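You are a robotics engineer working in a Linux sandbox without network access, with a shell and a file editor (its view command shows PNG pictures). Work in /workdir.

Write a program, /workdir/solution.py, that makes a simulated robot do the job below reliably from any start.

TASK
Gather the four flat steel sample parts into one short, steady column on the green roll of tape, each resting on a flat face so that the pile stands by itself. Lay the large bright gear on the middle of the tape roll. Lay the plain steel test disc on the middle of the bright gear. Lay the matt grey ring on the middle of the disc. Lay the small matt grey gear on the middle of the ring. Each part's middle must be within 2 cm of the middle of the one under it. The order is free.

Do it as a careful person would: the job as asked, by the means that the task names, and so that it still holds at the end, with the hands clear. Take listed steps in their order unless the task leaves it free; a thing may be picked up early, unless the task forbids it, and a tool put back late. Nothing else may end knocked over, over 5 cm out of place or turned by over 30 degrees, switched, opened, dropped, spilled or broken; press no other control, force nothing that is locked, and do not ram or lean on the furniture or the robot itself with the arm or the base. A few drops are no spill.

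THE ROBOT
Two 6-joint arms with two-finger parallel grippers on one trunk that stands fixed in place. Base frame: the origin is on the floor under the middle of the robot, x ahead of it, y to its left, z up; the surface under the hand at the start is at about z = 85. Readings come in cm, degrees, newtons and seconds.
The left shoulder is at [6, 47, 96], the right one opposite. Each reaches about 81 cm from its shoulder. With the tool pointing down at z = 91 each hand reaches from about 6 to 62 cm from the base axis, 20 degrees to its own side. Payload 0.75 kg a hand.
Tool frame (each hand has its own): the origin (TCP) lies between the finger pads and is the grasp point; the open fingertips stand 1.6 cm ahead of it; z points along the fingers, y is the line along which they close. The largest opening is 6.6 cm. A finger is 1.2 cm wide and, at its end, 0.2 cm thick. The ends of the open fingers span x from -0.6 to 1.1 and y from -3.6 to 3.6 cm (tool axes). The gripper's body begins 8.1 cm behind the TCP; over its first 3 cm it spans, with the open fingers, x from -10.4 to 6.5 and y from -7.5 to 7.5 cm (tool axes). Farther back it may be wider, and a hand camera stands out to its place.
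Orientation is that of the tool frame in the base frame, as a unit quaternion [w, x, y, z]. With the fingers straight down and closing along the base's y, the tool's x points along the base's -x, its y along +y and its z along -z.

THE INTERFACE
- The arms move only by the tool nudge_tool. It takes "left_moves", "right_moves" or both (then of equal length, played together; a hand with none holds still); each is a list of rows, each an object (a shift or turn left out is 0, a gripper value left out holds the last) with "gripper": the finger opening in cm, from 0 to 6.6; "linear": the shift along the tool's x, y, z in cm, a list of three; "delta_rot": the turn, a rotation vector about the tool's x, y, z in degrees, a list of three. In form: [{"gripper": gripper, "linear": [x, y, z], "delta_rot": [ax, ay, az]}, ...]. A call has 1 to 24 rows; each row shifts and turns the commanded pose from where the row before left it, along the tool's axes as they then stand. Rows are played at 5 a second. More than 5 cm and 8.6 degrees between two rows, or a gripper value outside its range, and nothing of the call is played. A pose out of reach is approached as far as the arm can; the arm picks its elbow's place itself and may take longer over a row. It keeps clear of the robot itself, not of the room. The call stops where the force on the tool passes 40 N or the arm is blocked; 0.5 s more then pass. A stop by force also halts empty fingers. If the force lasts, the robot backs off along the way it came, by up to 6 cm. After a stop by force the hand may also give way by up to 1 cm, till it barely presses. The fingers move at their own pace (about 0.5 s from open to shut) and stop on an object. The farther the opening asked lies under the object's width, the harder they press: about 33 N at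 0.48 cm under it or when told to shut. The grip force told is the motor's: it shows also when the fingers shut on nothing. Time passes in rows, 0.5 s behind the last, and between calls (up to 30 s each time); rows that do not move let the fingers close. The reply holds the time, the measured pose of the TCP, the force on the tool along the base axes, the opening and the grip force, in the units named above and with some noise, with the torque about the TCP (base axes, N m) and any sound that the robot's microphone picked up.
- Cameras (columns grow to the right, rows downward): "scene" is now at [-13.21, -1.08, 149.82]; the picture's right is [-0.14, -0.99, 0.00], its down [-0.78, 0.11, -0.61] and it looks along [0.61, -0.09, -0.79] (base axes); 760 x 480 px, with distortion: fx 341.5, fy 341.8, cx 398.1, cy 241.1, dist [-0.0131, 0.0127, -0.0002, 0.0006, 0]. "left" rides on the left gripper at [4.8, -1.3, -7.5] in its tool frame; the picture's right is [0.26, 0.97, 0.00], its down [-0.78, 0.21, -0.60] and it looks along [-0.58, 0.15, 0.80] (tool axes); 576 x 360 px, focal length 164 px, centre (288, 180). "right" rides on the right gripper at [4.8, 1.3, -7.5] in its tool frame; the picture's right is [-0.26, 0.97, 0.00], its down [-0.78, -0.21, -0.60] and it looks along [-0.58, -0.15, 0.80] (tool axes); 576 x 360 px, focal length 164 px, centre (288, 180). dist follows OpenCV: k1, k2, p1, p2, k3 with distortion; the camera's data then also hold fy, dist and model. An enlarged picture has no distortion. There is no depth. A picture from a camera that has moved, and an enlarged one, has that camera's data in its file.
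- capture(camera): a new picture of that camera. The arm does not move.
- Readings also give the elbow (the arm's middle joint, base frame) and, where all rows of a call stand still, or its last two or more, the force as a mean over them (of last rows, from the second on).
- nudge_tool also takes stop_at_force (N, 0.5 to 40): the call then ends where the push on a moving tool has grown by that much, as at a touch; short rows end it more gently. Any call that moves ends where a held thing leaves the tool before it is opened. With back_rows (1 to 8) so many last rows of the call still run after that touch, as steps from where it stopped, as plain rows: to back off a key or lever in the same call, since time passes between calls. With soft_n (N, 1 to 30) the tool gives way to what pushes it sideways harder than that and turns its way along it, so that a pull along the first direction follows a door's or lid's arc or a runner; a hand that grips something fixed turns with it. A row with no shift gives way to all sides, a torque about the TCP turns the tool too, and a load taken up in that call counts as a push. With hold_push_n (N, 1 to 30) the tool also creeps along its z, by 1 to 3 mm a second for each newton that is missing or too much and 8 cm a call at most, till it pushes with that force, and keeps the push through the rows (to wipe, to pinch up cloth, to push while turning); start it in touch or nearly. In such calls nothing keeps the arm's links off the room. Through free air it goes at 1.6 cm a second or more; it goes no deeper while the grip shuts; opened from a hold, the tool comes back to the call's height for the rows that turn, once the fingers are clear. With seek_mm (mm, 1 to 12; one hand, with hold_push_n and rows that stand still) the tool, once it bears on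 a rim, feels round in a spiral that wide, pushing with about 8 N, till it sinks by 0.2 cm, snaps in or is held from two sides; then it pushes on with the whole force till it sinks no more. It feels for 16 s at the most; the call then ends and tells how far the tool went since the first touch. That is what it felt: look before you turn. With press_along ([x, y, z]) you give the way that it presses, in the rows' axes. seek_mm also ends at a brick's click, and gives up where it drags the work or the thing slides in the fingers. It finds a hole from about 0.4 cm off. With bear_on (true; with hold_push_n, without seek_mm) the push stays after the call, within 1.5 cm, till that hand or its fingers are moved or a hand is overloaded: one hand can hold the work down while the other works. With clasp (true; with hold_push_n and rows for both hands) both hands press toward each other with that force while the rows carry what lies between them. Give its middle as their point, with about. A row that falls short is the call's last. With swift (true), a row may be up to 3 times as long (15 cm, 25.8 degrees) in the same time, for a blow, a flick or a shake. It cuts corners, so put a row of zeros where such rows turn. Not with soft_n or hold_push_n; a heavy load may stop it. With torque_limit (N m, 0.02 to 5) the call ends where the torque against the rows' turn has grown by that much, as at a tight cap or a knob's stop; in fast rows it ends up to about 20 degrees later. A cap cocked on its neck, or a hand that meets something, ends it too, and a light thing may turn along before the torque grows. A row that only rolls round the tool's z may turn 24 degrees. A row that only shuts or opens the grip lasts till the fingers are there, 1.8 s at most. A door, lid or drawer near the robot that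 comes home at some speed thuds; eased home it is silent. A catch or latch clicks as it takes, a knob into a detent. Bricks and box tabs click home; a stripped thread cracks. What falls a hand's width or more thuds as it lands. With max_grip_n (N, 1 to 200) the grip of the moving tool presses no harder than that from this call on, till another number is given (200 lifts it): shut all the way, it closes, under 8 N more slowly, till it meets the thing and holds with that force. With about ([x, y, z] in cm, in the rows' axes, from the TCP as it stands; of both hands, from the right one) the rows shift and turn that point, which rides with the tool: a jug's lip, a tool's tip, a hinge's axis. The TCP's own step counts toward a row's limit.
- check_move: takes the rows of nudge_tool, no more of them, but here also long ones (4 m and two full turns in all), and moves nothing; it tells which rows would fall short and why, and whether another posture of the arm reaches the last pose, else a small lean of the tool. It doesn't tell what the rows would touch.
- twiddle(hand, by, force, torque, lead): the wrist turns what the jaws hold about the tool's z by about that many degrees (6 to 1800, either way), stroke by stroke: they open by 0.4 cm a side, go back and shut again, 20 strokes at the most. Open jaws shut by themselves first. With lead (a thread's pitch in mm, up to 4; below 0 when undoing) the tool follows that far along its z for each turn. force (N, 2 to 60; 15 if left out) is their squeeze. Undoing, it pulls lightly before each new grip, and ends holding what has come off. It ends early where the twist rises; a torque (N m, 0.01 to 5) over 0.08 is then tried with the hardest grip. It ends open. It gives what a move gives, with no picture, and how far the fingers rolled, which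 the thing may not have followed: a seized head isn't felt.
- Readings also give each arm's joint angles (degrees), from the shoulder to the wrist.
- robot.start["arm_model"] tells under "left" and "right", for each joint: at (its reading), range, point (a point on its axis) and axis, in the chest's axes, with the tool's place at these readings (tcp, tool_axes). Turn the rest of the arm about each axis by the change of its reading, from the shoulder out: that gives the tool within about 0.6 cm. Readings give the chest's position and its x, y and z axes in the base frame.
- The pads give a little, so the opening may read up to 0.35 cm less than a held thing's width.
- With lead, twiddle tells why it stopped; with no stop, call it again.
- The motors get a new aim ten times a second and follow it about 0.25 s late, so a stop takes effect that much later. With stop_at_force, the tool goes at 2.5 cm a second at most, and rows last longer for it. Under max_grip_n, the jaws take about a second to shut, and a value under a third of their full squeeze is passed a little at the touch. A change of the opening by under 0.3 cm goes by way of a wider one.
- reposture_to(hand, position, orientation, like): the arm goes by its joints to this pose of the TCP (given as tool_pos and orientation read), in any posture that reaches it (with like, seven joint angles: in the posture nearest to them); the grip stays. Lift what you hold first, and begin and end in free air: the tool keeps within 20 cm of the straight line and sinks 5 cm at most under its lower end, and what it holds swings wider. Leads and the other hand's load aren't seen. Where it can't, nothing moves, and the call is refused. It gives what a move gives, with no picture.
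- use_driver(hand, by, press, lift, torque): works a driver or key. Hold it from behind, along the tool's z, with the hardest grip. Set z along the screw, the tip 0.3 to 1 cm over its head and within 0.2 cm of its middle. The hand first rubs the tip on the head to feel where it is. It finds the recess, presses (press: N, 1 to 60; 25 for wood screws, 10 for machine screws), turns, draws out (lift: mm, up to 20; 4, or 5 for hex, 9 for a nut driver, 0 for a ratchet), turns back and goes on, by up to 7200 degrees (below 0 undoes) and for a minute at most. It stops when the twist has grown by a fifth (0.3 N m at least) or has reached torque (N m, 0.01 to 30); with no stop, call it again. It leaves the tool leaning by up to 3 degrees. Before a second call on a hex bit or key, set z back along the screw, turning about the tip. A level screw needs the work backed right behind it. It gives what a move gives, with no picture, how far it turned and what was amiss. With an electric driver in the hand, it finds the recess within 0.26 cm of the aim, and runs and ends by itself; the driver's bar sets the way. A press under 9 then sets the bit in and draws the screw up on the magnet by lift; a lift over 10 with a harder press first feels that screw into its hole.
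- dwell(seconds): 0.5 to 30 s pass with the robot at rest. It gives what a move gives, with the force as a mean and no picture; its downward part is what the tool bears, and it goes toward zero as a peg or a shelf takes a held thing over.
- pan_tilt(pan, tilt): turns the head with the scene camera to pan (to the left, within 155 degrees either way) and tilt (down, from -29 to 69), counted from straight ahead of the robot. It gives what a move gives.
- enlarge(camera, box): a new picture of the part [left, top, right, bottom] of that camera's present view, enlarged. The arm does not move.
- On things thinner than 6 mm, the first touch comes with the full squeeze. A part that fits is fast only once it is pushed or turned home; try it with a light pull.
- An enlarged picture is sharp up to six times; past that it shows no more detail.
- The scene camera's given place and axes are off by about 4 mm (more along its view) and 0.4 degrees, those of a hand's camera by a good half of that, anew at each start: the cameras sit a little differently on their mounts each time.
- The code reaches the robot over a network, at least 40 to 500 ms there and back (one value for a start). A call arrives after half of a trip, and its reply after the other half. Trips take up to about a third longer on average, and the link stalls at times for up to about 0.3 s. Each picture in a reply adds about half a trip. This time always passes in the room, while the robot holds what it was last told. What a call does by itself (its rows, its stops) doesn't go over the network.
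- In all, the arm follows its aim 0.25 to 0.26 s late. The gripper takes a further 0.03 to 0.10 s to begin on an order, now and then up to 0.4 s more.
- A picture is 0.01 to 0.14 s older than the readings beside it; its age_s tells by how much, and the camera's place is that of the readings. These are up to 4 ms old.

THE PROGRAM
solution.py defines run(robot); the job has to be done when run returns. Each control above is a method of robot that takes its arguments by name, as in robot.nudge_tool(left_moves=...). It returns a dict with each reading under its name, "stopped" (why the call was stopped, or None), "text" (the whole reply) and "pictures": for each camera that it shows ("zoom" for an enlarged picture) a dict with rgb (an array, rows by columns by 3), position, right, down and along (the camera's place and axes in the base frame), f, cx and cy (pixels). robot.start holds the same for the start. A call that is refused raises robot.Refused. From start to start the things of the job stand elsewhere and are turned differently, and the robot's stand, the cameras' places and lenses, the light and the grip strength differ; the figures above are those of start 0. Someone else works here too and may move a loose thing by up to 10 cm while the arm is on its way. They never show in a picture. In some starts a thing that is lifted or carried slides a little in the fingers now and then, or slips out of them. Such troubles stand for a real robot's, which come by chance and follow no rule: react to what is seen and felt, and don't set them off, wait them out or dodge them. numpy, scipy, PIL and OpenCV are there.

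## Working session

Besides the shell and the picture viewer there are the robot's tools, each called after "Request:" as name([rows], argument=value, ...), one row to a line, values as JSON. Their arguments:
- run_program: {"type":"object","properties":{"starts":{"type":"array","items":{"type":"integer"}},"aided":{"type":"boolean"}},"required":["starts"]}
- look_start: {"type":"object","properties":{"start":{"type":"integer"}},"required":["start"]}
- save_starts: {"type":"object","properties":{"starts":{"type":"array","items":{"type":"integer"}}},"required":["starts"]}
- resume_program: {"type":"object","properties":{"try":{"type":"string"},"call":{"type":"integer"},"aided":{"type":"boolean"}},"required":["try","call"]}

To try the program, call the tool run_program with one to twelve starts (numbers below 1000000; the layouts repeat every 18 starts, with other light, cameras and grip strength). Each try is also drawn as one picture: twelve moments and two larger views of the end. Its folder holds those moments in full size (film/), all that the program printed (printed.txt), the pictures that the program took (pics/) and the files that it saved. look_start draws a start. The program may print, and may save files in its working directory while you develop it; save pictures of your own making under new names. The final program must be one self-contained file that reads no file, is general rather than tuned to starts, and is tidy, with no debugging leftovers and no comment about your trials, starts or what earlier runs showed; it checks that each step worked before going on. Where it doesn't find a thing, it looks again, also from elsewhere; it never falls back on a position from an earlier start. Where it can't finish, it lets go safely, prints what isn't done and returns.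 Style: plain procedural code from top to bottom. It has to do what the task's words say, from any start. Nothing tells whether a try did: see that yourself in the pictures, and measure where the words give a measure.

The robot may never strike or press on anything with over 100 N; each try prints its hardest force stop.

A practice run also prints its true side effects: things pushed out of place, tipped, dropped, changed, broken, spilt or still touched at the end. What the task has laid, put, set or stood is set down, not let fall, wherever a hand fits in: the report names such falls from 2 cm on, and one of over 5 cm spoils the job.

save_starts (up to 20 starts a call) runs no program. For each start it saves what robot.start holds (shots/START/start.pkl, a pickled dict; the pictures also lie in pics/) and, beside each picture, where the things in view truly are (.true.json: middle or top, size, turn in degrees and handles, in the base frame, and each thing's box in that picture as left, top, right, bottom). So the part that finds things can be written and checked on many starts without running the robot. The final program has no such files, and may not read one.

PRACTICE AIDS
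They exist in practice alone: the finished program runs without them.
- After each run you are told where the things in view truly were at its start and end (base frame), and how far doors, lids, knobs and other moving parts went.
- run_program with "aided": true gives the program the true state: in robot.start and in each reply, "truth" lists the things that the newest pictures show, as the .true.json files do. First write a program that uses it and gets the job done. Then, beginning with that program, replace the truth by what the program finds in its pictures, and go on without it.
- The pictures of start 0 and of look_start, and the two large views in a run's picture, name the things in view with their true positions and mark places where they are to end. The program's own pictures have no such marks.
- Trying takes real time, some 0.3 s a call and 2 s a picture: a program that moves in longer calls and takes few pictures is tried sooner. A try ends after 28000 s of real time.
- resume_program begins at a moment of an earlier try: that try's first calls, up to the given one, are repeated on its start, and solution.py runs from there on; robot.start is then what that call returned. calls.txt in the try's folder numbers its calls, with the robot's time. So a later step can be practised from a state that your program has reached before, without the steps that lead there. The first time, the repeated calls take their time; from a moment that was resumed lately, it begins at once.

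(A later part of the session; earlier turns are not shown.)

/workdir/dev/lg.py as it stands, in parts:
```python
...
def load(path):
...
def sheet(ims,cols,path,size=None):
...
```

```bash
cd /workdir/runs/004_start3; cut -c1-230 printed.txt | head -150
```

```text
  #1 move left True to [40.  44.2 99. ] err [-0.15 -0.09  0.03] rot [-0.4  0.7  0.1] elbow 124
        run [-46.3 -40.5  55.9   6.1 -43.9 -44.1] short [ 0.07 -0.1   0.37 -0.58 -0.8   0.16] up [ 0.2   0.85  0.85 -0.26  0.3   0.15] down [-0.14 -0.93 -0.55 -0.2  -0.94 -0.02]
calibrate left True [ 0.22  0.16 -0.28]
  #3 move right True to [ 40.   -44.16  99.  ] err [-0.13 -0.25  0.14] rot [ 0.3  0.7 -0.1] elbow 124
        run [-43.1 -23.5  44.3   4.5 -49.2 -41.1] short [ 0.78 -0.02  0.52 -0.8  -0.8   0.8 ] up [ 0.2   0.85  0.97 -0.44  0.3   0.15] down [ 0.42 -0.86 -0.55 -0.2  -0.94  0.49]
calibrate right True [ 0.07 -0.28  0.28]
BENCH #10 tape [50.03 -0.68 86.9 ] level 0 top [0. 0. 0.] [('gear', [40.1, -22.0, 86.0], 0.83, 103.33), ('gear', [42.1, 4.8, 86.0], 0.73, 62.0), ('ring', [36.2, 19.5, 86.2], 0.84), ('disc', [44.6, -15.0, 85.5], 0.93)] it[50.0, -1.
PLAN gear ('right', 'heading', 36, 'radial', 36, 'lean', 32, 'room', 2.06)
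  #11 move right True to [ 40.12 -22.02  91.6 ] err [-0.05  0.06  0.08] rot [-0.1  0.1  0. ] elbow 121
        run [ 30.5  19.1  -4.9   3.4 -21.6  -7.8] short [-0.15  0.04  0.18  0.2  -0.36 -0.25] up [ 0.08  0.88  0.97 -0.28  0.3   0.15] down [ 0.42 -0.86 -0.4  -0.2  -1.23  0.29]
  #12 fit gear s=0.57 q=0.73 at [ 39.72 -23.08  85.3 ] d=[-0.4  -1.06 -0.7 ] tilt=[3.44 0.58] 
  #13 move right True to [ 40.1  -23.02  87.29] err [-0.58 -0.15 -0.39] rot [-0.7  0.9  0.2] elbow 124
        run [-2.4  5.3  2.2  6.3 -4.2 -7. ] short [-0.34  0.03 -0.56  0.45 -0.56 -0.44] up [0.08 0.91 0.52 0.08 0.3  0.15] down [ 0.15 -0.86 -0.4  -0.2  -1.68 -0.06]
  #14 fit gear s=0.06 q=0.11 at [ 40.98 -23.88  85.62] d=[ 0.88 -0.86  0.33] tilt=[-3.99  4.28] 
PICK None
  #15 t=20.5 right w=6.63 g=0.1 F=[-0.1, 2.3, -0.6] []
  #16 move right True to [ 40.   -44.16  99.  ] err [0.02 0.12 0.18] rot [0.4 0.2 0.2] elbow 121
        run [-27.4 -22.1  -1.8 -11.   28.2  16.1] short [ 0.14 -0.05  0.46 -0.71 -0.51  0.58] up [ 0.08  0.91  0.52  0.08 -0.11  0.61] down [ 0.27 -0.9  -0.04 -0.76 -1.68 -0.06]
BENCH #20 tape [50.03 -0.69 86.9 ] level 0 top [0. 0. 0.] [('gear', [42.1, 4.8, 86.0], 0.73, 62.0), ('gear', [46.2, -23.9, 86.0], 0.71, 96.67), ('ring', [36.2, 19.5, 86.2], 0.84), ('disc', [44.6, -15.0, 85.5], 0.93)] it[50.0, -1.0
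PLAN gear ('right', 'heading', 30, 'radial', 30, 'lean', 32, 'room', 2.8)
  #21 move right True to [ 46.22 -23.88  91.6 ] err [-0.21 -0.16 -0.45] rot [-0.2  0.4 -0. ] elbow 110
        run [ 22.7  25.2 -11.5   5.9 -18.2 -10.1] short [ 0.08 -0.17 -0.55 -0.14  0.23  0.18] up [ 0.14  0.77  0.52 -0.03 -0.11  0.61] down [ 0.27 -0.9  -0.48 -0.76 -1.49  0.08]
  #22 fit gear s=0.73 q=0.71 at [ 46.02 -24.72  85.4 ] d=[-0.2  -0.84 -0.6 ] tilt=[ 0.1  -0.43] 
  #23 move right True to [ 46.03 -24.76  87.4 ] err [-0.15  0.22 -0.08] rot [0.1 0.  0.4] elbow 115
        run [-1.1  3.2  4.2  2.5 -8.  -3.3] short [-0.27 -0.04 -0.13 -0.38  0.18  0.45] up [ 0.14  0.74  0.41 -0.34 -0.11  0.61] down [ 0.05 -0.9  -0.48 -0.76 -1.35  0.45]
  #24 fit gear s=0.60 q=0.69 at [ 46.1  -24.7   85.39] d=[ 0.07  0.06 -0.02] tilt=[ 0.35 -0.01] 
  #25 move right True to [ 46.11 -24.7   85.89] err [-0.06  0.1   0.01] rot [ 0.  -0.2  0.1] elbow 115
        run [-0.3  2.   0.2  0.6 -2.  -0.5] short [-0.21  0.07 -0.17  0.31  0.3  -0.36] up [ 0.14  0.79  0.28 -0.09 -0.11  0.61] down [-0.12 -0.9  -0.48 -0.76 -1.11  0.16]
  #26 fit gear s=0.86 q=0.75 at [ 46.11 -24.69  85.38] d=[-0.    0.01 -0.  ] tilt=[ 0.18 -0.06] 
  #27 move right True to [ 46.11 -24.69  84.63] err [-0.1  -0.01 -0.13] rot [-0.2  0.2 -0. ] elbow 115
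        run [-0.2  1.7  0.3  0.8 -1.9 -0.9] short [-0.1  -0.09 -0.07  0.34 -0.07 -0.4 ] up [ 0.14  0.72  0.22  0.18 -0.11  0.61] down [-0.2  -0.9  -0.48 -0.76 -1.17 -0.16]
  #28 fit gear s=0.48 q=0.80 at [ 46.12 -24.67  85.42] d=[0.01 0.02 0.04] tilt=[-0.12 -0.04] 
  #29 move right True to [ 46.12 -24.67  84.67] err [ 0.07 -0.11 -0.07] rot [-0.3  0.2 -0.2] elbow 115
        run [ 0.  -0.1 -0.  -0.1 -0.3  0.1] short [ 0.09 -0.18  0.24  0.56 -0.33 -0.54] up [ 0.14  0.72  0.22  0.18 -0.11  0.18] down [-0.2  -1.05 -0.29 -0.31 -1.43 -0.16]
  #30 fit gear s=0.85 q=0.78 at [ 46.13 -24.68  85.4 ] d=[ 0.01 -0.01 -0.02] tilt=[-0.02  0.05] 
  #31 t=42.4 right w=3.7 g=21.5 F=[-1.6, -1.0, 0.0] []
PICK [-0.39  0.   -0.66]
  #32 move right True to [50.04 -0.67 89.63] err [-0.23 -0.04 -0.79] rot [-0.5  0.6  0. ] elbow 58
        run [ 17.7  33.  -57.6   0.5  29.4  -0.6] short [-0.09 -0.52 -0.32 -0.1   0.04 -0.04] up [ 0.07  0.31  0.22  0.1  -0.08  0.18] down [-0.2  -1.05 -0.55 -0.31 -1.43 -0.2 ]
  #33 fit gear s=0.45 q=0.68 at [49.72 -0.8  89.66] d=[-0.09 -0.07  0.04] tilt=[0.47 0.64] 
  #33 fit tape s=0.50 q=0.56 at [50.34 -1.94 86.33] d=[ 0.3  -1.26 -0.57] tilt=[0.02 1.14] it[50.0, -1.0, 85.9]/0 bg[49.4, 0.1, 89.7]/1 td[44.5, -15.2, 85.2]/0 mr[36.4, 19.2, 85.6]/0 mg[42.1, 4.5, 85.5]/0
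  #34 move right True to [50.4  -1.83 87.69] err [ 0.2   0.12 -0.  ] rot [ 0.2 -0.5  0.1] elbow 61
        run [-1.  -0.2  2.5 -0.  -2.3 -1.3] short [-0.   -0.16  0.13  0.15  0.57  0.06] up [ 0.07  0.31  0.32  0.1  -0.08  0.18] down [-0.2  -1.18 -0.55 -0.31 -0.97 -0.15]
  #35 fit gear s=0.69 q=0.72 at [50.48 -1.87 88.51] d=[-0.05 -0.1   0.01] tilt=[-0.31 -0.23] 
  #35 fit tape s=0.52 q=0.50 at [50.36 -1.89 86.3 ] d=[ 0.02 -0.   -0.01] tilt=[ 0.04 -0.04] it[50.0, -1.0, 85.9]/0 bg[50.2, -0.9, 88.6]/0 td[44.5, -15.2, 85.2]/0 mr[36.4, 19.2, 85.6]/0 mg[42.1, 4.5, 85.5]/0
  #36 move right True to [50.46 -1.8  86.94] err [-0.06 -0.01 -0.23] rot [-0.3  0.2  0.2] elbow 61
        run [ 0.1  0.4  0.5  0.  -0.5  0.2] short [-0.02 -0.3   0.22 -0.03 -0.32  0.17] up [ 0.05  0.07  0.5   0.08 -0.08  0.32] down [-0.2  -1.18 -0.55 -0.31 -1.22 -0.15]
  #37 fit gear s=0.41 q=0.71 at [50.29 -1.96 87.57] d=[-0.01 -0.06  0.  ] tilt=[0.44 0.21] 
  #37 fit tape s=0.37 q=0.40 at [50.35 -1.88 86.35] d=[-0.01  0.01  0.05] tilt=[-0.04  0.02] it[50.0, -1.0, 85.9]/0 bg[50.0, -1.1, 87.6]/1 td[44.5, -15.2, 85.2]/0 mr[36.4, 19.2, 85.6]/0 mg[42.1, 4.5, 85.5]/0
  #38 move right True to [50.43 -1.8  86.41] err [0.12 0.06 0.13] rot [ 0.1 -0.3  0.1] elbow 62
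        run [ 0.1  0.1  0.6 -0.3 -1.2  0.2] short [ 0.02 -0.04  0.24  0.07  0.07  0.15] up [ 0.07  0.04  0.69  0.08 -0.08  0.44] down [-0.2  -1.18 -0.55 -0.26 -1.17 -0.15]
  #39 fit gear s=0.40 q=0.75 at [50.47 -1.88 87.36] d=[-0.   -0.06 -0.02] tilt=[-0.23  0.02] 
  #39 fit tape s=0.39 q=0.39 at [50.38 -1.89 86.31] d=[ 0.03 -0.01 -0.04] tilt=[0.02 0.  ] it[50.0, -1.0, 85.9]/0 bg[50.1, -1.0, 87.4]/0 td[44.5, -15.2, 85.2]/0 mr[36.4, 19.2, 85.6]/0 mg[42.1, 4.5, 85.5]/0
  #40 t=56.9 right w=6.59 g=0.0 F=[-7.9, -7.5, -1.8] []
LAY True
  #41 t=58.2 right w=6.59 g=0.1 F=[-7.5, -6.1, -1.5] []
  #42 move right True to [ 40.   -44.16  99.  ] err [-0.17  0.03  0.26] rot [0.1 0.4 0.1] elbow 121
        run [-37.4 -60.2  67.    1.2   6.   -5.2] short [ 0.04  0.24  0.41 -0.31 -0.8   0.27] up [ 0.07  0.04  1.02 -0.17 -0.72  0.44] down [-0.17 -0.99 -0.55 -0.26 -1.17  0.07]
BENCH #46 tape [50.04 -0.69 86.9 ] level 1 top [0.15 0.06 1.  ] [('gear', [42.1, 4.8, 86.0], 0.73, 61.33), ('ring', [36.2, 19.5, 86.2], 0.84), ('disc', [44.6, -15.0, 85.5], 0.93)] it[50.0, -1.0, 85.9]/0 bg[50.1, -1.0, 87.4]/0 td[4
PLAN disc ('right', 'heading', 40, 'radial', 40, 'lean', 34, 'room', 5.22)
  #47 move right True to [ 44.6  -14.97  91.6 ] err [-0.06  0.21  0.33] rot [ 0.4 -0.6 -0.2] elbow 102
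        run [ 31.9  30.8 -18.9   7.8 -18.9 -12.8] short [-0.37  0.42 -0.19  0.55  0.5  -0.8 ] up [-0.23  0.37  1.02  0.27 -0.72  0.44] down [-0.17 -0.99 -0.71 -0.26 -0.77 -0.57]
  #48 fit disc s=0.81 q=0.62 at [ 44.6  -16.03  84.84] d=[ 0.01 -1.06 -0.66] tilt=[-5.26 -2.07] 
  #49 move right True to [ 43.96 -16.28  86.91] err [-0.27 -0.3  -0.09] rot [-0.5  0.3 -0.1] elbow 114
        run [ -0.3   1.3  11.4  -1.5 -17.4   0.1] short [-0.02  0.36 -0.52  0.8  -0.38 -0.74] up [-0.23  0.66  0.61  0.27 -0.72 -0.15] down [-0.19 -0.99 -0.71  0.38 -1.07 -0.57]
  #50 fit disc s=0.84 q=0.67 at [ 44.72 -16.19  84.64] d=[ 0.76  0.09 -0.27] tilt=[5.58 2.46] 
  #51 move right True to [ 44.92 -16.1   85.28] err [0.07 0.05 0.06] rot [ 0.1 -0.3  0.1] elbow 107
        run [-1.3  5.3 -7.3  5.   7.6 -4.8] short [-0.02  0.03 -0.01  0.05  0.26  0.03] up [-0.23  0.69  0.61  0.31 -0.51 -0.15] down [-0.2  -0.99 -0.71  0.38 -1.07 -0.54]
  #52 fit disc s=0.84 q=0.77 at [ 44.83 -15.91  84.85] d=[-0.09  0.19  0.07] tilt=[ 0.15 -0.64] 
  #53 move right True to [ 44.83 -15.91  84.35] err [ 0.02 -0.18  0.15] rot [ 0.  -0.1  0. ] elbow 108
        run [ 0.2  1.2  0.4  1.3 -1.5 -0.8] short [ 0.21  0.34 -0.25 -0.2  -0.02  0.43] up [-0.06  0.96  0.41  0.14 -0.51 -0.15] down [-0.2  -0.99 -0.71  0.38 -1.08 -0.2 ]
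  #54 fit disc s=0.83 q=0.77 at [ 44.79 -15.88  84.86] d=[-0.05  0.04  0.01] tilt=[-0.02 -0.24] 
  #55 move right True to [ 44.79 -15.88  84.36] err [ 0.19 -0.06  0.12] rot [ 0.1 -0.2 -0.1] elbow 108
        run [ 0.3  0.3 -0.3 -0.1 -0.2  0.4] short [ 0.2   0.04  0.12 -0.07  0.06  0.15] up [ 0.1   0.99  0.41  0.14 -0.51 -0.03] down [-0.2  -0.99 -0.62  0.32 -1.03 -0.2 ]
  #56 fit disc s=0.73 q=0.74 at [ 44.78 -15.87  84.85] d=[-0.01  0.01 -0.01] tilt=[ 0.01 -0.02] 
  #57 move right True to [ 44.78 -15.87  84.35] err [ 0.19 -0.05  0.12] rot [ 0.1 -0.1 -0.1] elbow 108
        run [ 0.3  0.1 -0.  -0.3  0.   0.4] short [ 0.19  0.01  0.23 -0.04 -0.13  0.11] up [ 0.25  1.    0.41  0.14 -0.61  0.06] down [-0.2  -0.99 -0.62  0.29 -1.03 -0.2 ]
  #58 fit disc s=0.81 q=0.76 at [ 44.77 -15.86  84.86] d=[-0.    0.01  0.  ] tilt=[0.08 0.04] 
  #59 t=83.3 right w=4.05 g=21.9 F=[-3.1, -4.3, 0.2] []
PICK [-0.11  0.   -0.37]
  #60 move right True to [50.19 -0.57 90.53] err [-0.11  0.21 -0.82] rot [-0.1  0.6 -0.1] elbow 58
        run [  8.1  27.  -49.1  -4.1  27.8   5.9] short [-0.14 -0.8   0.23 -0.22  0.2  -0.16] up [ 0.14  0.36  0.41  0.14 -0.45 -0.06] down [-0.2  -0.99 -0.44  0.11 -1.03 -0.2 ]
  #61 fit disc s=0.77 q=0.62 at [49.99 -0.53 90.14] d=[-0.01 -0.08  0.06] tilt=[-0.32  0.22] 
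  #61 fit tape s=0.42 q=0.43 at [50.39 -1.94 86.31] d=[ 0.35 -1.26 -0.59] tilt=[-0.51  0.38] it[50.0, -1.0, 85.9]/0 bg[50.1, -1.0, 87.4]/0 td[49.6, 0.3, 90.5]/1 mr[36.4, 19.2, 85.6]/0 mg[42.1, 4.5, 85.5]/0
  #62 move right True to [50.51 -1.8  88.56] err [-0.1  -0.07 -1.1 ] rot [-0.5  0.8 -0. ] elbow 63
        run [-1.3 -1.   4.   0.8 -3.  -1.9] short [ 0.04 -0.8   0.03 -0.22  0.04  0.07] up [ 0.14  0.36  0.43 -0.03 -0.45 -0.06] down [-0.17 -1.63 -0.44  0.11 -1.   -0.14]
  #63 fit disc s=0.68 q=0.71 at [50.31 -2.06 87.88] d=[-0.04 -0.11 -0.01] tilt=[1.29 0.48] 
  #63 fit tape s=0.41 q=0.41 at [50.33 -1.89 86.29] d=[-0.03  0.03 -0.  ] tilt=[-0.01 -0.05] it[50.0, -1.0, 85.9]/0 bg[50.1, -1.0, 87.4]/0 td[50.0, -1.2, 88.2]/1 mr[36.4, 19.2, 85.6]/0 mg[42.1, 4.5, 85.5]/0
  #64 move right True to [50.49 -1.76 87.84] err [ 0.06 -0.01 -0.45] rot [-0.2  0.1  0.1] elbow 64
        run [ 0.3 -0.6  0.7 -0.8 -1.5  0.5] short [ 0.04 -0.51  0.14  0.01  0.13  0.18] up [ 0.17  0.36  0.54 -0.03 -0.45  0.08] down [-0.17 -2.04 -0.44  0.12 -0.9  -0.14]
  #65 fit disc s=0.61 q=0.66 at [50.42 -1.95 87.84] d=[-0.04 -0.07 -0.  ] tilt=[ 0.02 -0.03] 
  #65 fit tape s=0.37 q=0.39 at [50.38 -1.88 86.28] d=[ 0.05  0.02 -0.01] tilt=[0.05 0.05] it[50.0, -1.0, 85.9]/0 bg[50.1, -1.0, 87.4]/0 td[50.1, -1.1, 88.2]/0 mr[36.4, 19.2, 85.6]/0 mg[42.1, 4.5, 85.5]/0
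  #66 move right True to [50.54 -1.74 87.22] err [ 0.01 -0.02  0.16] rot [-0.1 -0.2  0.1] elbow 64
        run [ 0.1  0.3 -0.4 -0.2  0.1  0.3] short [-0.01  0.18 -0.04  0.12 -0.04  0.08] up [ 0.16  0.5   0.54 -0.03 -0.49  0.15] down [-0.17 -2.04 -0.47  0.22 -0.9  -0.14]
  #67 fit disc s=0.62 q=0.66 at [50.45 -1.95 87.84] d=[-0.01 -0.08 -0.01] tilt=[-0.05  0.02] 
  #67 fit tape s=0.37 q=0.41 at [50.39 -1.88 86.29] d=[ 0.01 -0.    0.  ] tilt=[-0.06  0.04] it[50.0, -1.0, 85.9]/0 bg[50.1, -1.0, 87.4]/0 td[50.1, -1.1, 88.2]/0 mr[36.4, 19.2, 85.6]/0 mg[42.1, 4.5, 85.5]/0
  #68 t=96.9 right w=6.55 g=0.0 F=[0.5, 2.9, 1.0] []
LAY True
  #69 t=98.2 right w=6.55 g=0.1 F=[0.5, 1.9, -0.1] []
  #70 move right True to [ 40.   -44.16  99.  ] err [0.1  0.11 0.76] rot [ 0.4 -1.2  0.2] elbow 121
        run [-37.4 -58.4  63.5   1.    7.5  -5. ] short [ 0.05  0.8   0.38 -0.43 -0.04  0.35] up [ 0.16  0.5   0.84 -0.37 -0.52  0.15] down [-0.13 -1.4  -0.47  0.22 -0.9   0.14]
BENCH #74 tape [50.04 -0.68 86.9 ] level 2 top [0.04 0.08 1.5 ] [('gear', [42.1, 4.8, 86.0], 0.73, 61.67), ('ring', [36.2, 19.5, 86.2], 0.85)] it[50.0, -1.0, 85.9]/0 bg[50.1, -1.0, 87.4]/0 td[50.1, -1.1, 88.1]/0 mr[36.4, 19.2, 85.
PLAN ring ('left', 'heading', -22, 'radial', -42, 'lean', 36, 'room', 1.37)
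  #75 move left True to [36.22 19.45 91.6 ] err [-0.   -0.25  0.37] rot [-0.3  0.  -0.3] elbow 125
        run [ 43.9  17.3  -3.9 -32.  -19.8  47.1] short [-0.08  0.22  0.53 -0.8  -0.3   0.8 ] up [ 0.14  1.03  0.85 -0.26  0.3   0.79] down [-0.14 -0.93 -0.12 -0.84 -1.18 -0.02]
  #76 fit ring s=0.84 q=0.70 at [36.3  18.86 86.12] d=[ 0.08 -0.59 -0.08] tilt=[-0.53  2.11] 
  #77 move left True to [36.24 19.08 88.1 ] err [-0.28  0.21 -0.24] rot [ 0.6  0.7 -0.3] elbow 130
        run [ -0.3   4.7   4.2 -14.3  -8.4  16.3] short [ 0.03  0.06 -0.2  -0.8  -0.29  0.8 ] up [ 0.14  1.08  0.69 -0.26  0.3   1.43] down [-0.12 -0.93 -0.12 -1.48 -1.41 -0.02]
  #78 fit ring s=0.73 q=0.60 at [36.24 19.07 86.16] d=[-0.01 -0.01  0.06] tilt=[0.76 0.07] 
  #79 move left True to [36.26 19.07 86.67] err [-0.19  0.06 -0.03] rot [ 0.3  0.4 -0.2] elbow 130
        run [-0.5  2.3  0.2 -5.3 -2.4  5.9] short [-0.05  0.17 -0.06 -0.8  -0.21  0.8 ] up [ 0.14  1.22  0.65 -0.26  0.3   2.07] down [-0.16 -0.93 -0.12 -2.12 -1.58 -0.02]
  #80 fit ring s=0.85 q=0.57 at [36.27 19.08 86.16] d=[ 0.  0. -0.] tilt=[-0.08 -0.01] 
  #81 move left True to [36.26 19.08 85.41] err [-0.24 -0.05 -0.13] rot [ 0.1  0.6 -0.3] elbow 131
        run [-0.2  2.2  0.5 -8.6 -1.8  9.1] short [-0.06 -0.01  0.   -0.8   0.16  0.8 ] up [ 0.14  1.21  0.65 -0.26  0.3   2.71] down [-0.2  -0.93 -0.12 -2.76 -1.46 -0.02]
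  #82 fit ring s=0.81 q=0.54 at [36.35 19.06 86.16] d=[ 0.08 -0.01 -0.  ] tilt=[-0.27  0.27] 
  #83 move left True to [36.35 19.06 85.41] err [-0.28  0.11 -0.18] rot [ 0.6  0.7 -0.3] elbow 131
        run [-0.2  0.2  0.1 -4.  -0.3  4. ] short [-0.04  0.03 -0.02 -0.8  -0.19  0.8 ] up [ 0.14  1.24  0.63 -0.26  0.3   3.35] down [-0.24 -0.93 -0.12 -3.4  -1.61 -0.02]
  #84 fit ring s=0.80 q=0.53 at [36.35 19.07 86.14] d=[-0.01  0.01 -0.02] tilt=[ 0.02 -0.12] 
  #85 move left True to [36.35 19.07 85.39] err [-0.17  0.01 -0.15] rot [ 0.3  0.6 -0.5] elbow 131
        run [-0.1  0.2 -0.1 -3.1 -0.2  3.4] short [ 0.14 -0.03  0.02 -0.8   0.29  0.8 ] up [ 0.14  1.21  0.63 -0.26  0.3   3.99] down [-0.13 -0.93 -0.11 -4.04 -1.38 -0.02]
  #86 fit ring s=0.68 q=0.56 at [36.35 19.04 86.16] d=[ 0.01 -0.03  0.02] tilt=[0.01 0.05] 
  #87 move left True to [36.35 19.04 85.41] err [-0.08  0.18 -0.1 ] rot [ 0.6  0.3 -0. ] elbow 131
        run [ 0.1  0.2 -0.1 -2.8  0.1  3.3] short [ 0.05  0.    0.03 -0.8  -0.37  0.8 ] up [ 0.18  1.22  0.63 -0.26  0.    4.63] down [-0.13 -0.93 -0.09 -4.68 -1.38 -0.02]
  #88 t=124.5 left w=4.09 g=21.7 F=[3.2, -5.8, -1.2] []
PICK [-0.52 -0.   -0.58]
  #89 move left True to [50.01 -0.58 91.33] err [ 0.13  0.49 -1.29] rot [1.9 0.4 0.8] elbow 66
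        run [ -3.   39.7 -65.   62.1  14.4 -83.9] short [-0.06 -0.8   0.09  0.8  -0.64 -0.8 ] up [ 0.18  0.58  0.63  0.38 -0.51  4.63] down [-0.17 -0.93 -0.02 -4.68 -1.38 -0.66]
  #90 fit ring s=0.56 q=0.52 at [50.32 -0.33 90.86] d=[ 0.12 -0.15  0.05] tilt=[ 0.76 -1.53] 
  #90 fit tape s=0.34 q=0.39 at [49.84 -1.1  86.88] d=[-0.2  -0.41 -0.02] tilt=[ 1.68 -1.07] it[50.0, -1.0, 85.9]/0 bg[50.1, -1.0, 87.4]/0 td[50.1, -1.1, 88.1]/0 mr[50.3, -0.1, 90.4]/1 mg[42.1, 4.5, 85.5]/0
  #91 move left True to [49.73 -0.9  90.02] err [ 0.1   0.24 -0.52] rot [ 1.4 -0.2  0.5] elbow 63
        run [ 0.4  1.  -1.8  1.6  1.1 -1. ] short [-0.21 -0.6   0.45  0.8  -0.73 -0.8 ] up [ 0.01  0.1   0.63  1.02 -1.09  4.63] down [-0.17 -0.93  0.34 -4.68 -1.38 -1.3 ]
  #92 fit ring s=0.55 q=0.54 at [49.96 -0.84 90.37] d=[-0.1   0.06  0.09] tilt=[ 0.53 -2.33] 
  #92 fit tape s=0.40 q=0.37 at [49.91 -1.12 86.88] d=[-0.02  0.04 -0.02] tilt=[-0.27  0.01] it[50.0, -1.0, 85.9]/0 bg[50.1, -1.0, 87.4]/0 td[50.1, -1.1, 88.1]/0 mr[50.0, -0.6, 89.8]/2 mg[42.1, 4.5, 85.5]/0
  #93 move left True to [49.75 -0.92 89.24] err [ 0.22  0.04 -0.56] rot [ 0.4 -0.2  1. ] elbow 66
        run [-0.2 -0.7  2.9  2.  -4.4 -1.5] short [-0.16 -0.73  0.32  0.8   0.21 -0.8 ] up [ 0.01  0.1   0.89  1.66 -1.09  4.63] down [-0.3  -1.52  0.34 -4.68 -1.21 -1.94]
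  #94 fit ring s=0.68 q=0.50 at [50.03 -1.02 89.55] d=[-0.11  0.02  0.04] tilt=[-1.04  0.14] 
  #94 fit tape s=0.40 q=0.40 at [49.86 -1.12 86.89] d=[-0.04  0.    0.01] tilt=[0.16 0.06] it[50.0, -1.0, 85.9]/0 bg[50.1, -1.0, 87.4]/0 td[50.1, -1.1, 88.1]/0 mr[50.1, -0.9, 89.0]/1 mg[42.1, 4.5, 85.5]/0
  #95 move left True to [49.74 -0.94 88.66] err [0.29 0.25 0.03] rot [ 0.4 -0.3  0.5] elbow 65
        run [-0.3  0.4 -0.9  2.2  1.4 -2.3] short [ 0.14 -0.06  0.21  0.8  -0.23 -0.79] up [ 0.01  0.05  0.89  2.3  -1.28  4.63] down [-0.19 -1.52  0.5  -4.68 -1.21 -2.57]
  #96 fit ring s=0.56 q=0.50 at [50.16 -0.84 89.55] d=[-0.01 -0.01  0.04] tilt=[-0.45 -0.  ] 
  #96 fit tape s=0.40 q=0.37 at [49.91 -1.11 86.9 ] d=[0.04 0.   0.01] tilt=[-0.02 -0.02] it[50.0, -1.0, 85.9]/0 bg[50.1, -1.0, 87.4]/0 td[50.1, -1.0, 88.1]/0 mr[50.2, -0.7, 89.0]/1 mg[42.1, 4.5, 85.5]/0
  #97 t=138.5 left w=6.57 g=0.0 F=[0.0, 1.1, -1.2] []
LAY True
  #98 t=139.8 left w=6.57 g=0.0 F=[-0.6, 0.7, -0.8] []
  #99 move left True to [40.  44.2 99. ] err [-0.03  0.36  0.51] rot [ 0.3 -0.7  0.4] elbow 123
        run [-41.6 -59.2  62.8   4.8  10.9  -9.5] short [ 0.37  0.78  0.11  0.47 -0.19 -0.13] up [ 0.01  0.05  0.98  2.67 -1.44  4.63] down [ 0.11 -0.89  0.5  -4.68 -1.21 -2.68]
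BENCH #103 tape [50.04 -0.68 86.9 ] level 0 top [0. 0. 0.] [('gear', [42.1, 4.8, 86.0], 0.73, 62.0)] it[50.0, -1.0, 85.9]/0 bg[50.1, -1.0, 87.4]/0 td[50.1, -1.0, 88.1]/0 mr[50.2, -0.7, 89.0]/0 mg[42.1, 4.5, 85.5]/0
Not done: ['bright gear', 'test disc', 'matt ring', 'matt gear']
```

View /workdir/runs/004_start3/film.png

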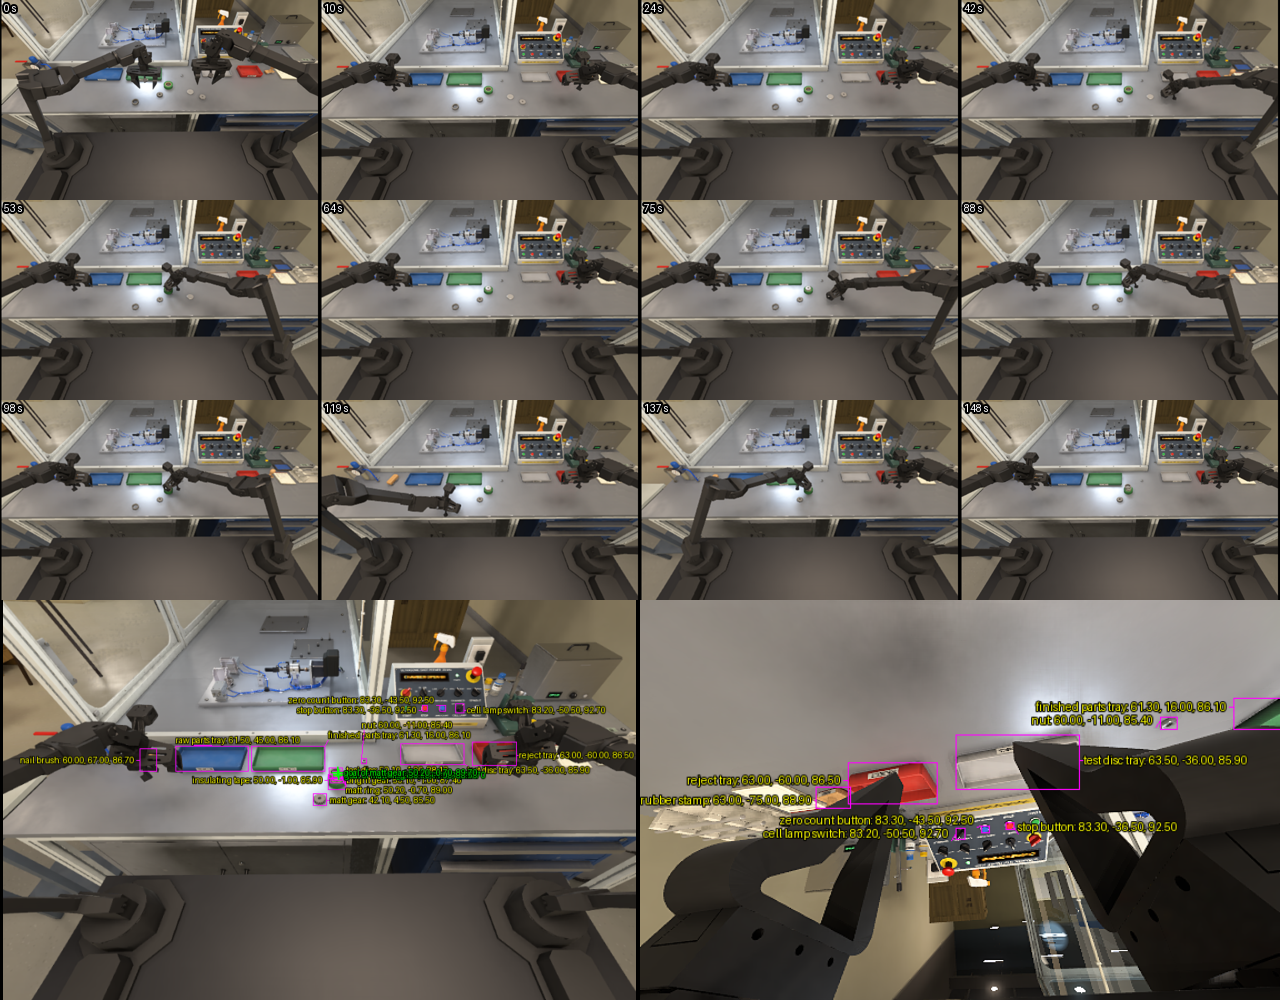

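```bash
cd /workdir/dev; cat > t5.py <<'E'
import pickle, numpy as np, json, glob
np.set_printoptions(linewidth=200, suppress=True, precision=1)
L,P=pickle.load(open('../runs/004_start3/log.pkl','rb'))
for e in L:
    if e['tag']=='move': print(e['hand'], e['goal'], e['joints'])
s=pickle.load(open('../shots/0/start.pkl','rb'))
m=s['arm_model']['right']
for k in m: print(k, np.array(m[k]).round(2).tolist())
E
python3 t5.py | awk 'NR%3==1 || NR>38'; cat > t6.py <<'E'
import json,glob
for i in range(18):
    T={}
    for f in glob.glob(f'../shots/{i}/**/*.true.json',recursive=True):
        d=json.load(open(f))
        d=d if isinstance(d,list) else d.get('things',d)
        for t in d: T[t['name']]=t
    print(i,[(n[:2]+n.split()[-1][0],T[n]['centre'][:2]) for n in ('insulating tape', 'bright gear', 'test disc', 'matt ring', 'matt gear','nut') if n in T])
E
python3 t6.py
```

```text
left [40.  44.2 99. ] [  6.5 -19.1 124.   -3.6  48.    8.4]
right [ 40.1 -23.   87.3] [ 34.2   5.1 124.2   6.   23.2  -6.8]
right [ 46.  -24.8  87.4] [ 28.2  11.5 114.5   5.8  25.4  -6.2]
right [ 46.1 -24.7  84.7] [ 27.8  15.1 115.2   6.7  21.6  -7. ]
right [50.5 -1.8 86.9] [44.5 43.5 61.   4.  47.8 -3.2]
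right [ 44.6 -15.   91.6] [ 39.3  13.5 102.    2.6  33.7  -1.6]
right [ 44.8 -15.9  84.3] [ 37.2  20.2 107.9   7.9  22.2  -8.5]
right [50.2 -0.6 90.5] [45.6 42.2 58.2  3.9 49.6 -1.8]
right [50.5 -1.7 87.2] [44.4 41.8 63.6  4.3 44.5 -3.9]
left [36.2 19.1 88.1] [ 50.1   2.3 129.6 -46.6  20.6  68.1]
left [36.4 19.1 85.4] [ 49.7   6.4 130.8 -57.8  16.7  80. ]
left [50.  -0.6 91.3] [46.8 39.  65.6  0.4 39.5 -0.2]
left [49.7 -0.9 88.7] [47.  40.8 64.9  1.4 38.7 -0.7]
at [49.99, 7.16, 0.0, 71.16, 0.02, 102.31, 49.86]
range [[-175.0, 175.0], [-104.0, 70.0], [0.0, 0.0], [2.0, 178.0], [-175.0, 175.0], [-105.0, 126.0], [-175.0, 175.0]]
point [[6.0, -47.0, -4.8], [6.0, -47.0, 0.0], [6.0, -47.0, 0.0], [12.2, -39.61, 29.02], [24.79, -24.61, 33.07], [31.09, -17.11, 35.1], [31.01, -17.2, 24.63]]
axis [[0.0, 0.0, 1.0], [-0.77, 0.64, 0.0], [0.0, 0.0, 0.0], [-0.77, 0.64, 0.0], [0.63, 0.75, 0.2], [-0.77, 0.64, 0.0], [-0.01, -0.01, -1.0]]
0 [('int', [45.0, -6.0]), ('brg', [48.7, -24.6]), ('ted', [37.4, -10.8]), ('mar', [30.7, 22.4]), ('mag', [32.0, 14.8]), ('nun', [55.0, -16.0])]
1 [('int', [45.0, -1.0]), ('brg', [42.9, -25.2]), ('ted', [44.9, -11.0]), ('mar', [43.2, 19.7]), ('mag', [31.0, 5.1]), ('nun', [55.0, -11.0])]
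2 [('int', [45.0, -6.0]), ('brg', [27.3, -27.6]), ('ted', [42.2, -21.1]), ('mar', [36.9, 18.2]), ('mag', [33.5, -13.7]), ('nun', [55.0, -16.0])]
3 [('int', [50.0, -1.0]), ('brg', [39.9, -22.2]), ('ted', [44.5, -15.2]), ('mar', [36.4, 19.2]), ('mag', [42.1, 4.5]), ('nun', [60.0, -11.0])]
4 [('int', [45.0, -1.0]), ('brg', [28.8, -15.1]), ('ted', [28.7, 1.0]), ('mar', [43.4, 20.9]), ('mag', [37.5, 6.3]), ('nun', [55.0, -11.0])]
5 [('int', [45.0, -1.0]), ('brg', [38.8, -21.3]), ('ted', [29.8, -2.6]), ('mar', [34.8, 23.0]), ('mag', [27.1, 11.9]), ('nun', [55.0, -11.0])]
6 [('int', [45.0, -6.0]), ('brg', [40.6, -31.4]), ('ted', [35.2, -21.6]), ('mar', [46.1, 1.8]), ('mag', [34.6, -1.8]), ('nun', [55.0, -16.0])]
7 [('int', [50.0, -1.0]), ('brg', [36.0, -22.8]), ('ted', [49.0, -13.3]), ('mar', [49.6, 23.5]), ('mag', [38.7, 6.9]), ('nun', [60.0, -11.0])]
8 [('int', [45.0, -1.0]), ('brg', [36.8, -30.2]), ('ted', [34.7, -2.7]), ('mar', [28.9, 6.0]), ('mag', [31.5, 16.1]), ('nun', [55.0, -11.0])]
9 [('int', [50.0, -1.0]), ('brg', [43.7, -26.9]), ('ted', [33.1, 0.3]), ('mar', [37.9, 14.9]), ('mag', [40.2, 4.1]), ('nun', [60.0, -11.0])]
10 [('int', [45.0, -1.0]), ('brg', [42.5, -8.8]), ('ted', [30.4, -12.9]), ('mar', [33.7, 26.5]), ('mag', [42.3, 9.2]), ('nun', [55.0, -11.0])]
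11 [('int', [45.0, -1.0]), ('brg', [49.1, -8.8]), ('ted', [28.6, 0.9]), ('mar', [35.1, 4.7]), ('mag', [44.1, 7.4]), ('nun', [55.0, -11.0])]
12 [('int', [45.0, -1.0]), ('brg', [27.8, -5.2]), ('ted', [27.0, -16.8]), ('mar', [28.6, 23.5]), ('mag', [33.5, 5.1]), ('nun', [55.0, -11.0])]
13 [('int', [45.0, -6.0]), ('brg', [31.8, -17.1]), ('ted', [46.1, -20.0]), ('mar', [34.4, 10.3]), ('mag', [32.9, -1.1]), ('nun', [55.0, -16.0])]
14 [('int', [45.0, -1.0]), ('brg', [42.7, -10.2]), ('ted', [27.5, -15.8]), ('mar', [44.3, 16.9]), ('mag', [42.0, 6.6]), ('nun', [55.0, -11.0])]
15 [('int', [45.0, -6.0]), ('brg', [41.4, -28.9]), ('ted', [32.7, -14.7]), ('mar', [30.6, 8.6]), ('mag', [29.6, -3.2]), ('nun', [55.0, -16.0])]
16 [('int', [50.0, -1.0]), ('brg', [52.7, -8.0]), ('ted', [49.3, -16.0]), ('mar', [49.1, 12.3]), ('mag', [36.5, 6.4]), ('nun', [60.0, -11.0])]
17 [('int', [50.0, -6.0]), ('brg', [50.5, -29.2]), ('ted', [34.0, -14.6]), ('mar', [45.2, 17.5]), ('mag', [32.3, 7.7]), ('nun', [60.0, -16.0])]Traceback (most recent call last):
  File "/workdir/dev/t5.py", line 8, in <module>
    for k in m: print(k, np.array(m[k]).round(2).tolist())
                         ~~~~~~~~~~~~~~~~~~~~^^^
numpy._core._exceptions._UFuncOutputCastingError: Cannot cast ufunc 'multiply' output from dtype('float64') to dtype('bool') with casting rule 'same_kind'
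```

```bash
cd /workdir/runs/004_start3; ls pics | tail -12; cat ../../dev/lg.py
```

```text
114_zoom.json
114_zoom.png
117_zoom.json
117_zoom.png
122_zoom.json
122_zoom.png
123_zoom.json
123_zoom.png
124_zoom.json
124_zoom.png
125_zoom.json
125_zoom.png
import pickle, cv2, numpy as np
def load(path):
    L=pickle.load(open(path+'/log.pkl','rb'))
    for e in L:
        for c in e['r']['pictures'].values():
            c['rgb']=cv2.imdecode(c['rgb'],1)
        e['T']={t['name']:t for t in e['r'].get('truth',[]) or []}
        P=list(e['r']['pictures'].values())
        e['c']=P[0] if P else None
    return L
def sheet(ims,cols,path,size=None):
    if size: ims=[cv2.resize(i,size,interpolation=cv2.INTER_AREA) for i in ims]
    h=max(i.shape[0] for i in ims);w=max(i.shape[1] for i in ims)
    W=np.zeros((h*((len(ims)+cols-1)//cols),w*cols,3),np.uint8)
    for j,i in enumerate(ims):
        if i.ndim==2:i=np.dstack([i]*3)
        W[j//cols*h:j//cols*h+i.shape[0],j%cols*w:j%cols*w+i.shape[1]]=i
    cv2.imwrite(path,W[...,::-1])
```

```bash
cd /workdir/runs/004_start3; python3 -c "
import sys;sys.path.insert(0,'/workdir/dev')
from lg import *
import glob
fs=sorted(glob.glob('pics/*_zoom.png'))
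ims=[(f,cv2.imread(f)[...,::-1]) for f in fs]
big=[(f,i) for f,i in ims if i.shape[1]>700]
print([(f[5:8],i.shape[:2]) for f,i in ims])
sheet([i for f,i in ims[-6:]],2,'/workdir/pics/a.png')
"
```

```text
[('002', (360, 576)), ('005', (360, 576)), ('008', (479, 760)), ('009', (479, 760)), ('010', (479, 760)), ('011', (479, 760)), ('014', (360, 576)), ('016', (360, 576)), ('020', (479, 760)), ('021', (479, 760)), ('022', (479, 760)), ('023', (479, 760)), ('026', (360, 576)), ('028', (360, 576)), ('031', (360, 576)), ('033', (360, 576)), ('035', (360, 576)), ('040', (360, 576)), ('042', (360, 576)), ('045', (360, 576)), ('047', (360, 576)), ('052', (479, 760)), ('053', (479, 760)), ('055', (479, 760)), ('056', (479, 760)), ('059', (360, 576)), ('061', (360, 576)), ('064', (360, 576)), ('066', (360, 576)), ('068', (360, 576)), ('071', (360, 576)), ('075', (360, 576)), ('077', (360, 576)), ('080', (360, 576)), ('082', (360, 576)), ('087', (479, 760)), ('088', (479, 760)), ('090', (479, 760)), ('091', (479, 760)), ('093', (360, 576)), ('096', (360, 576)), ('098', (360, 576)), ('100', (360, 576)), ('103', (360, 576)), ('105', (360, 576)), ('110', (360, 576)), ('112', (360, 576)), ('114', (360, 576)), ('117', (360, 576)), ('122', (479, 760)), ('123', (479, 760)), ('124', (479, 760)), ('125', (479, 760))]
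```

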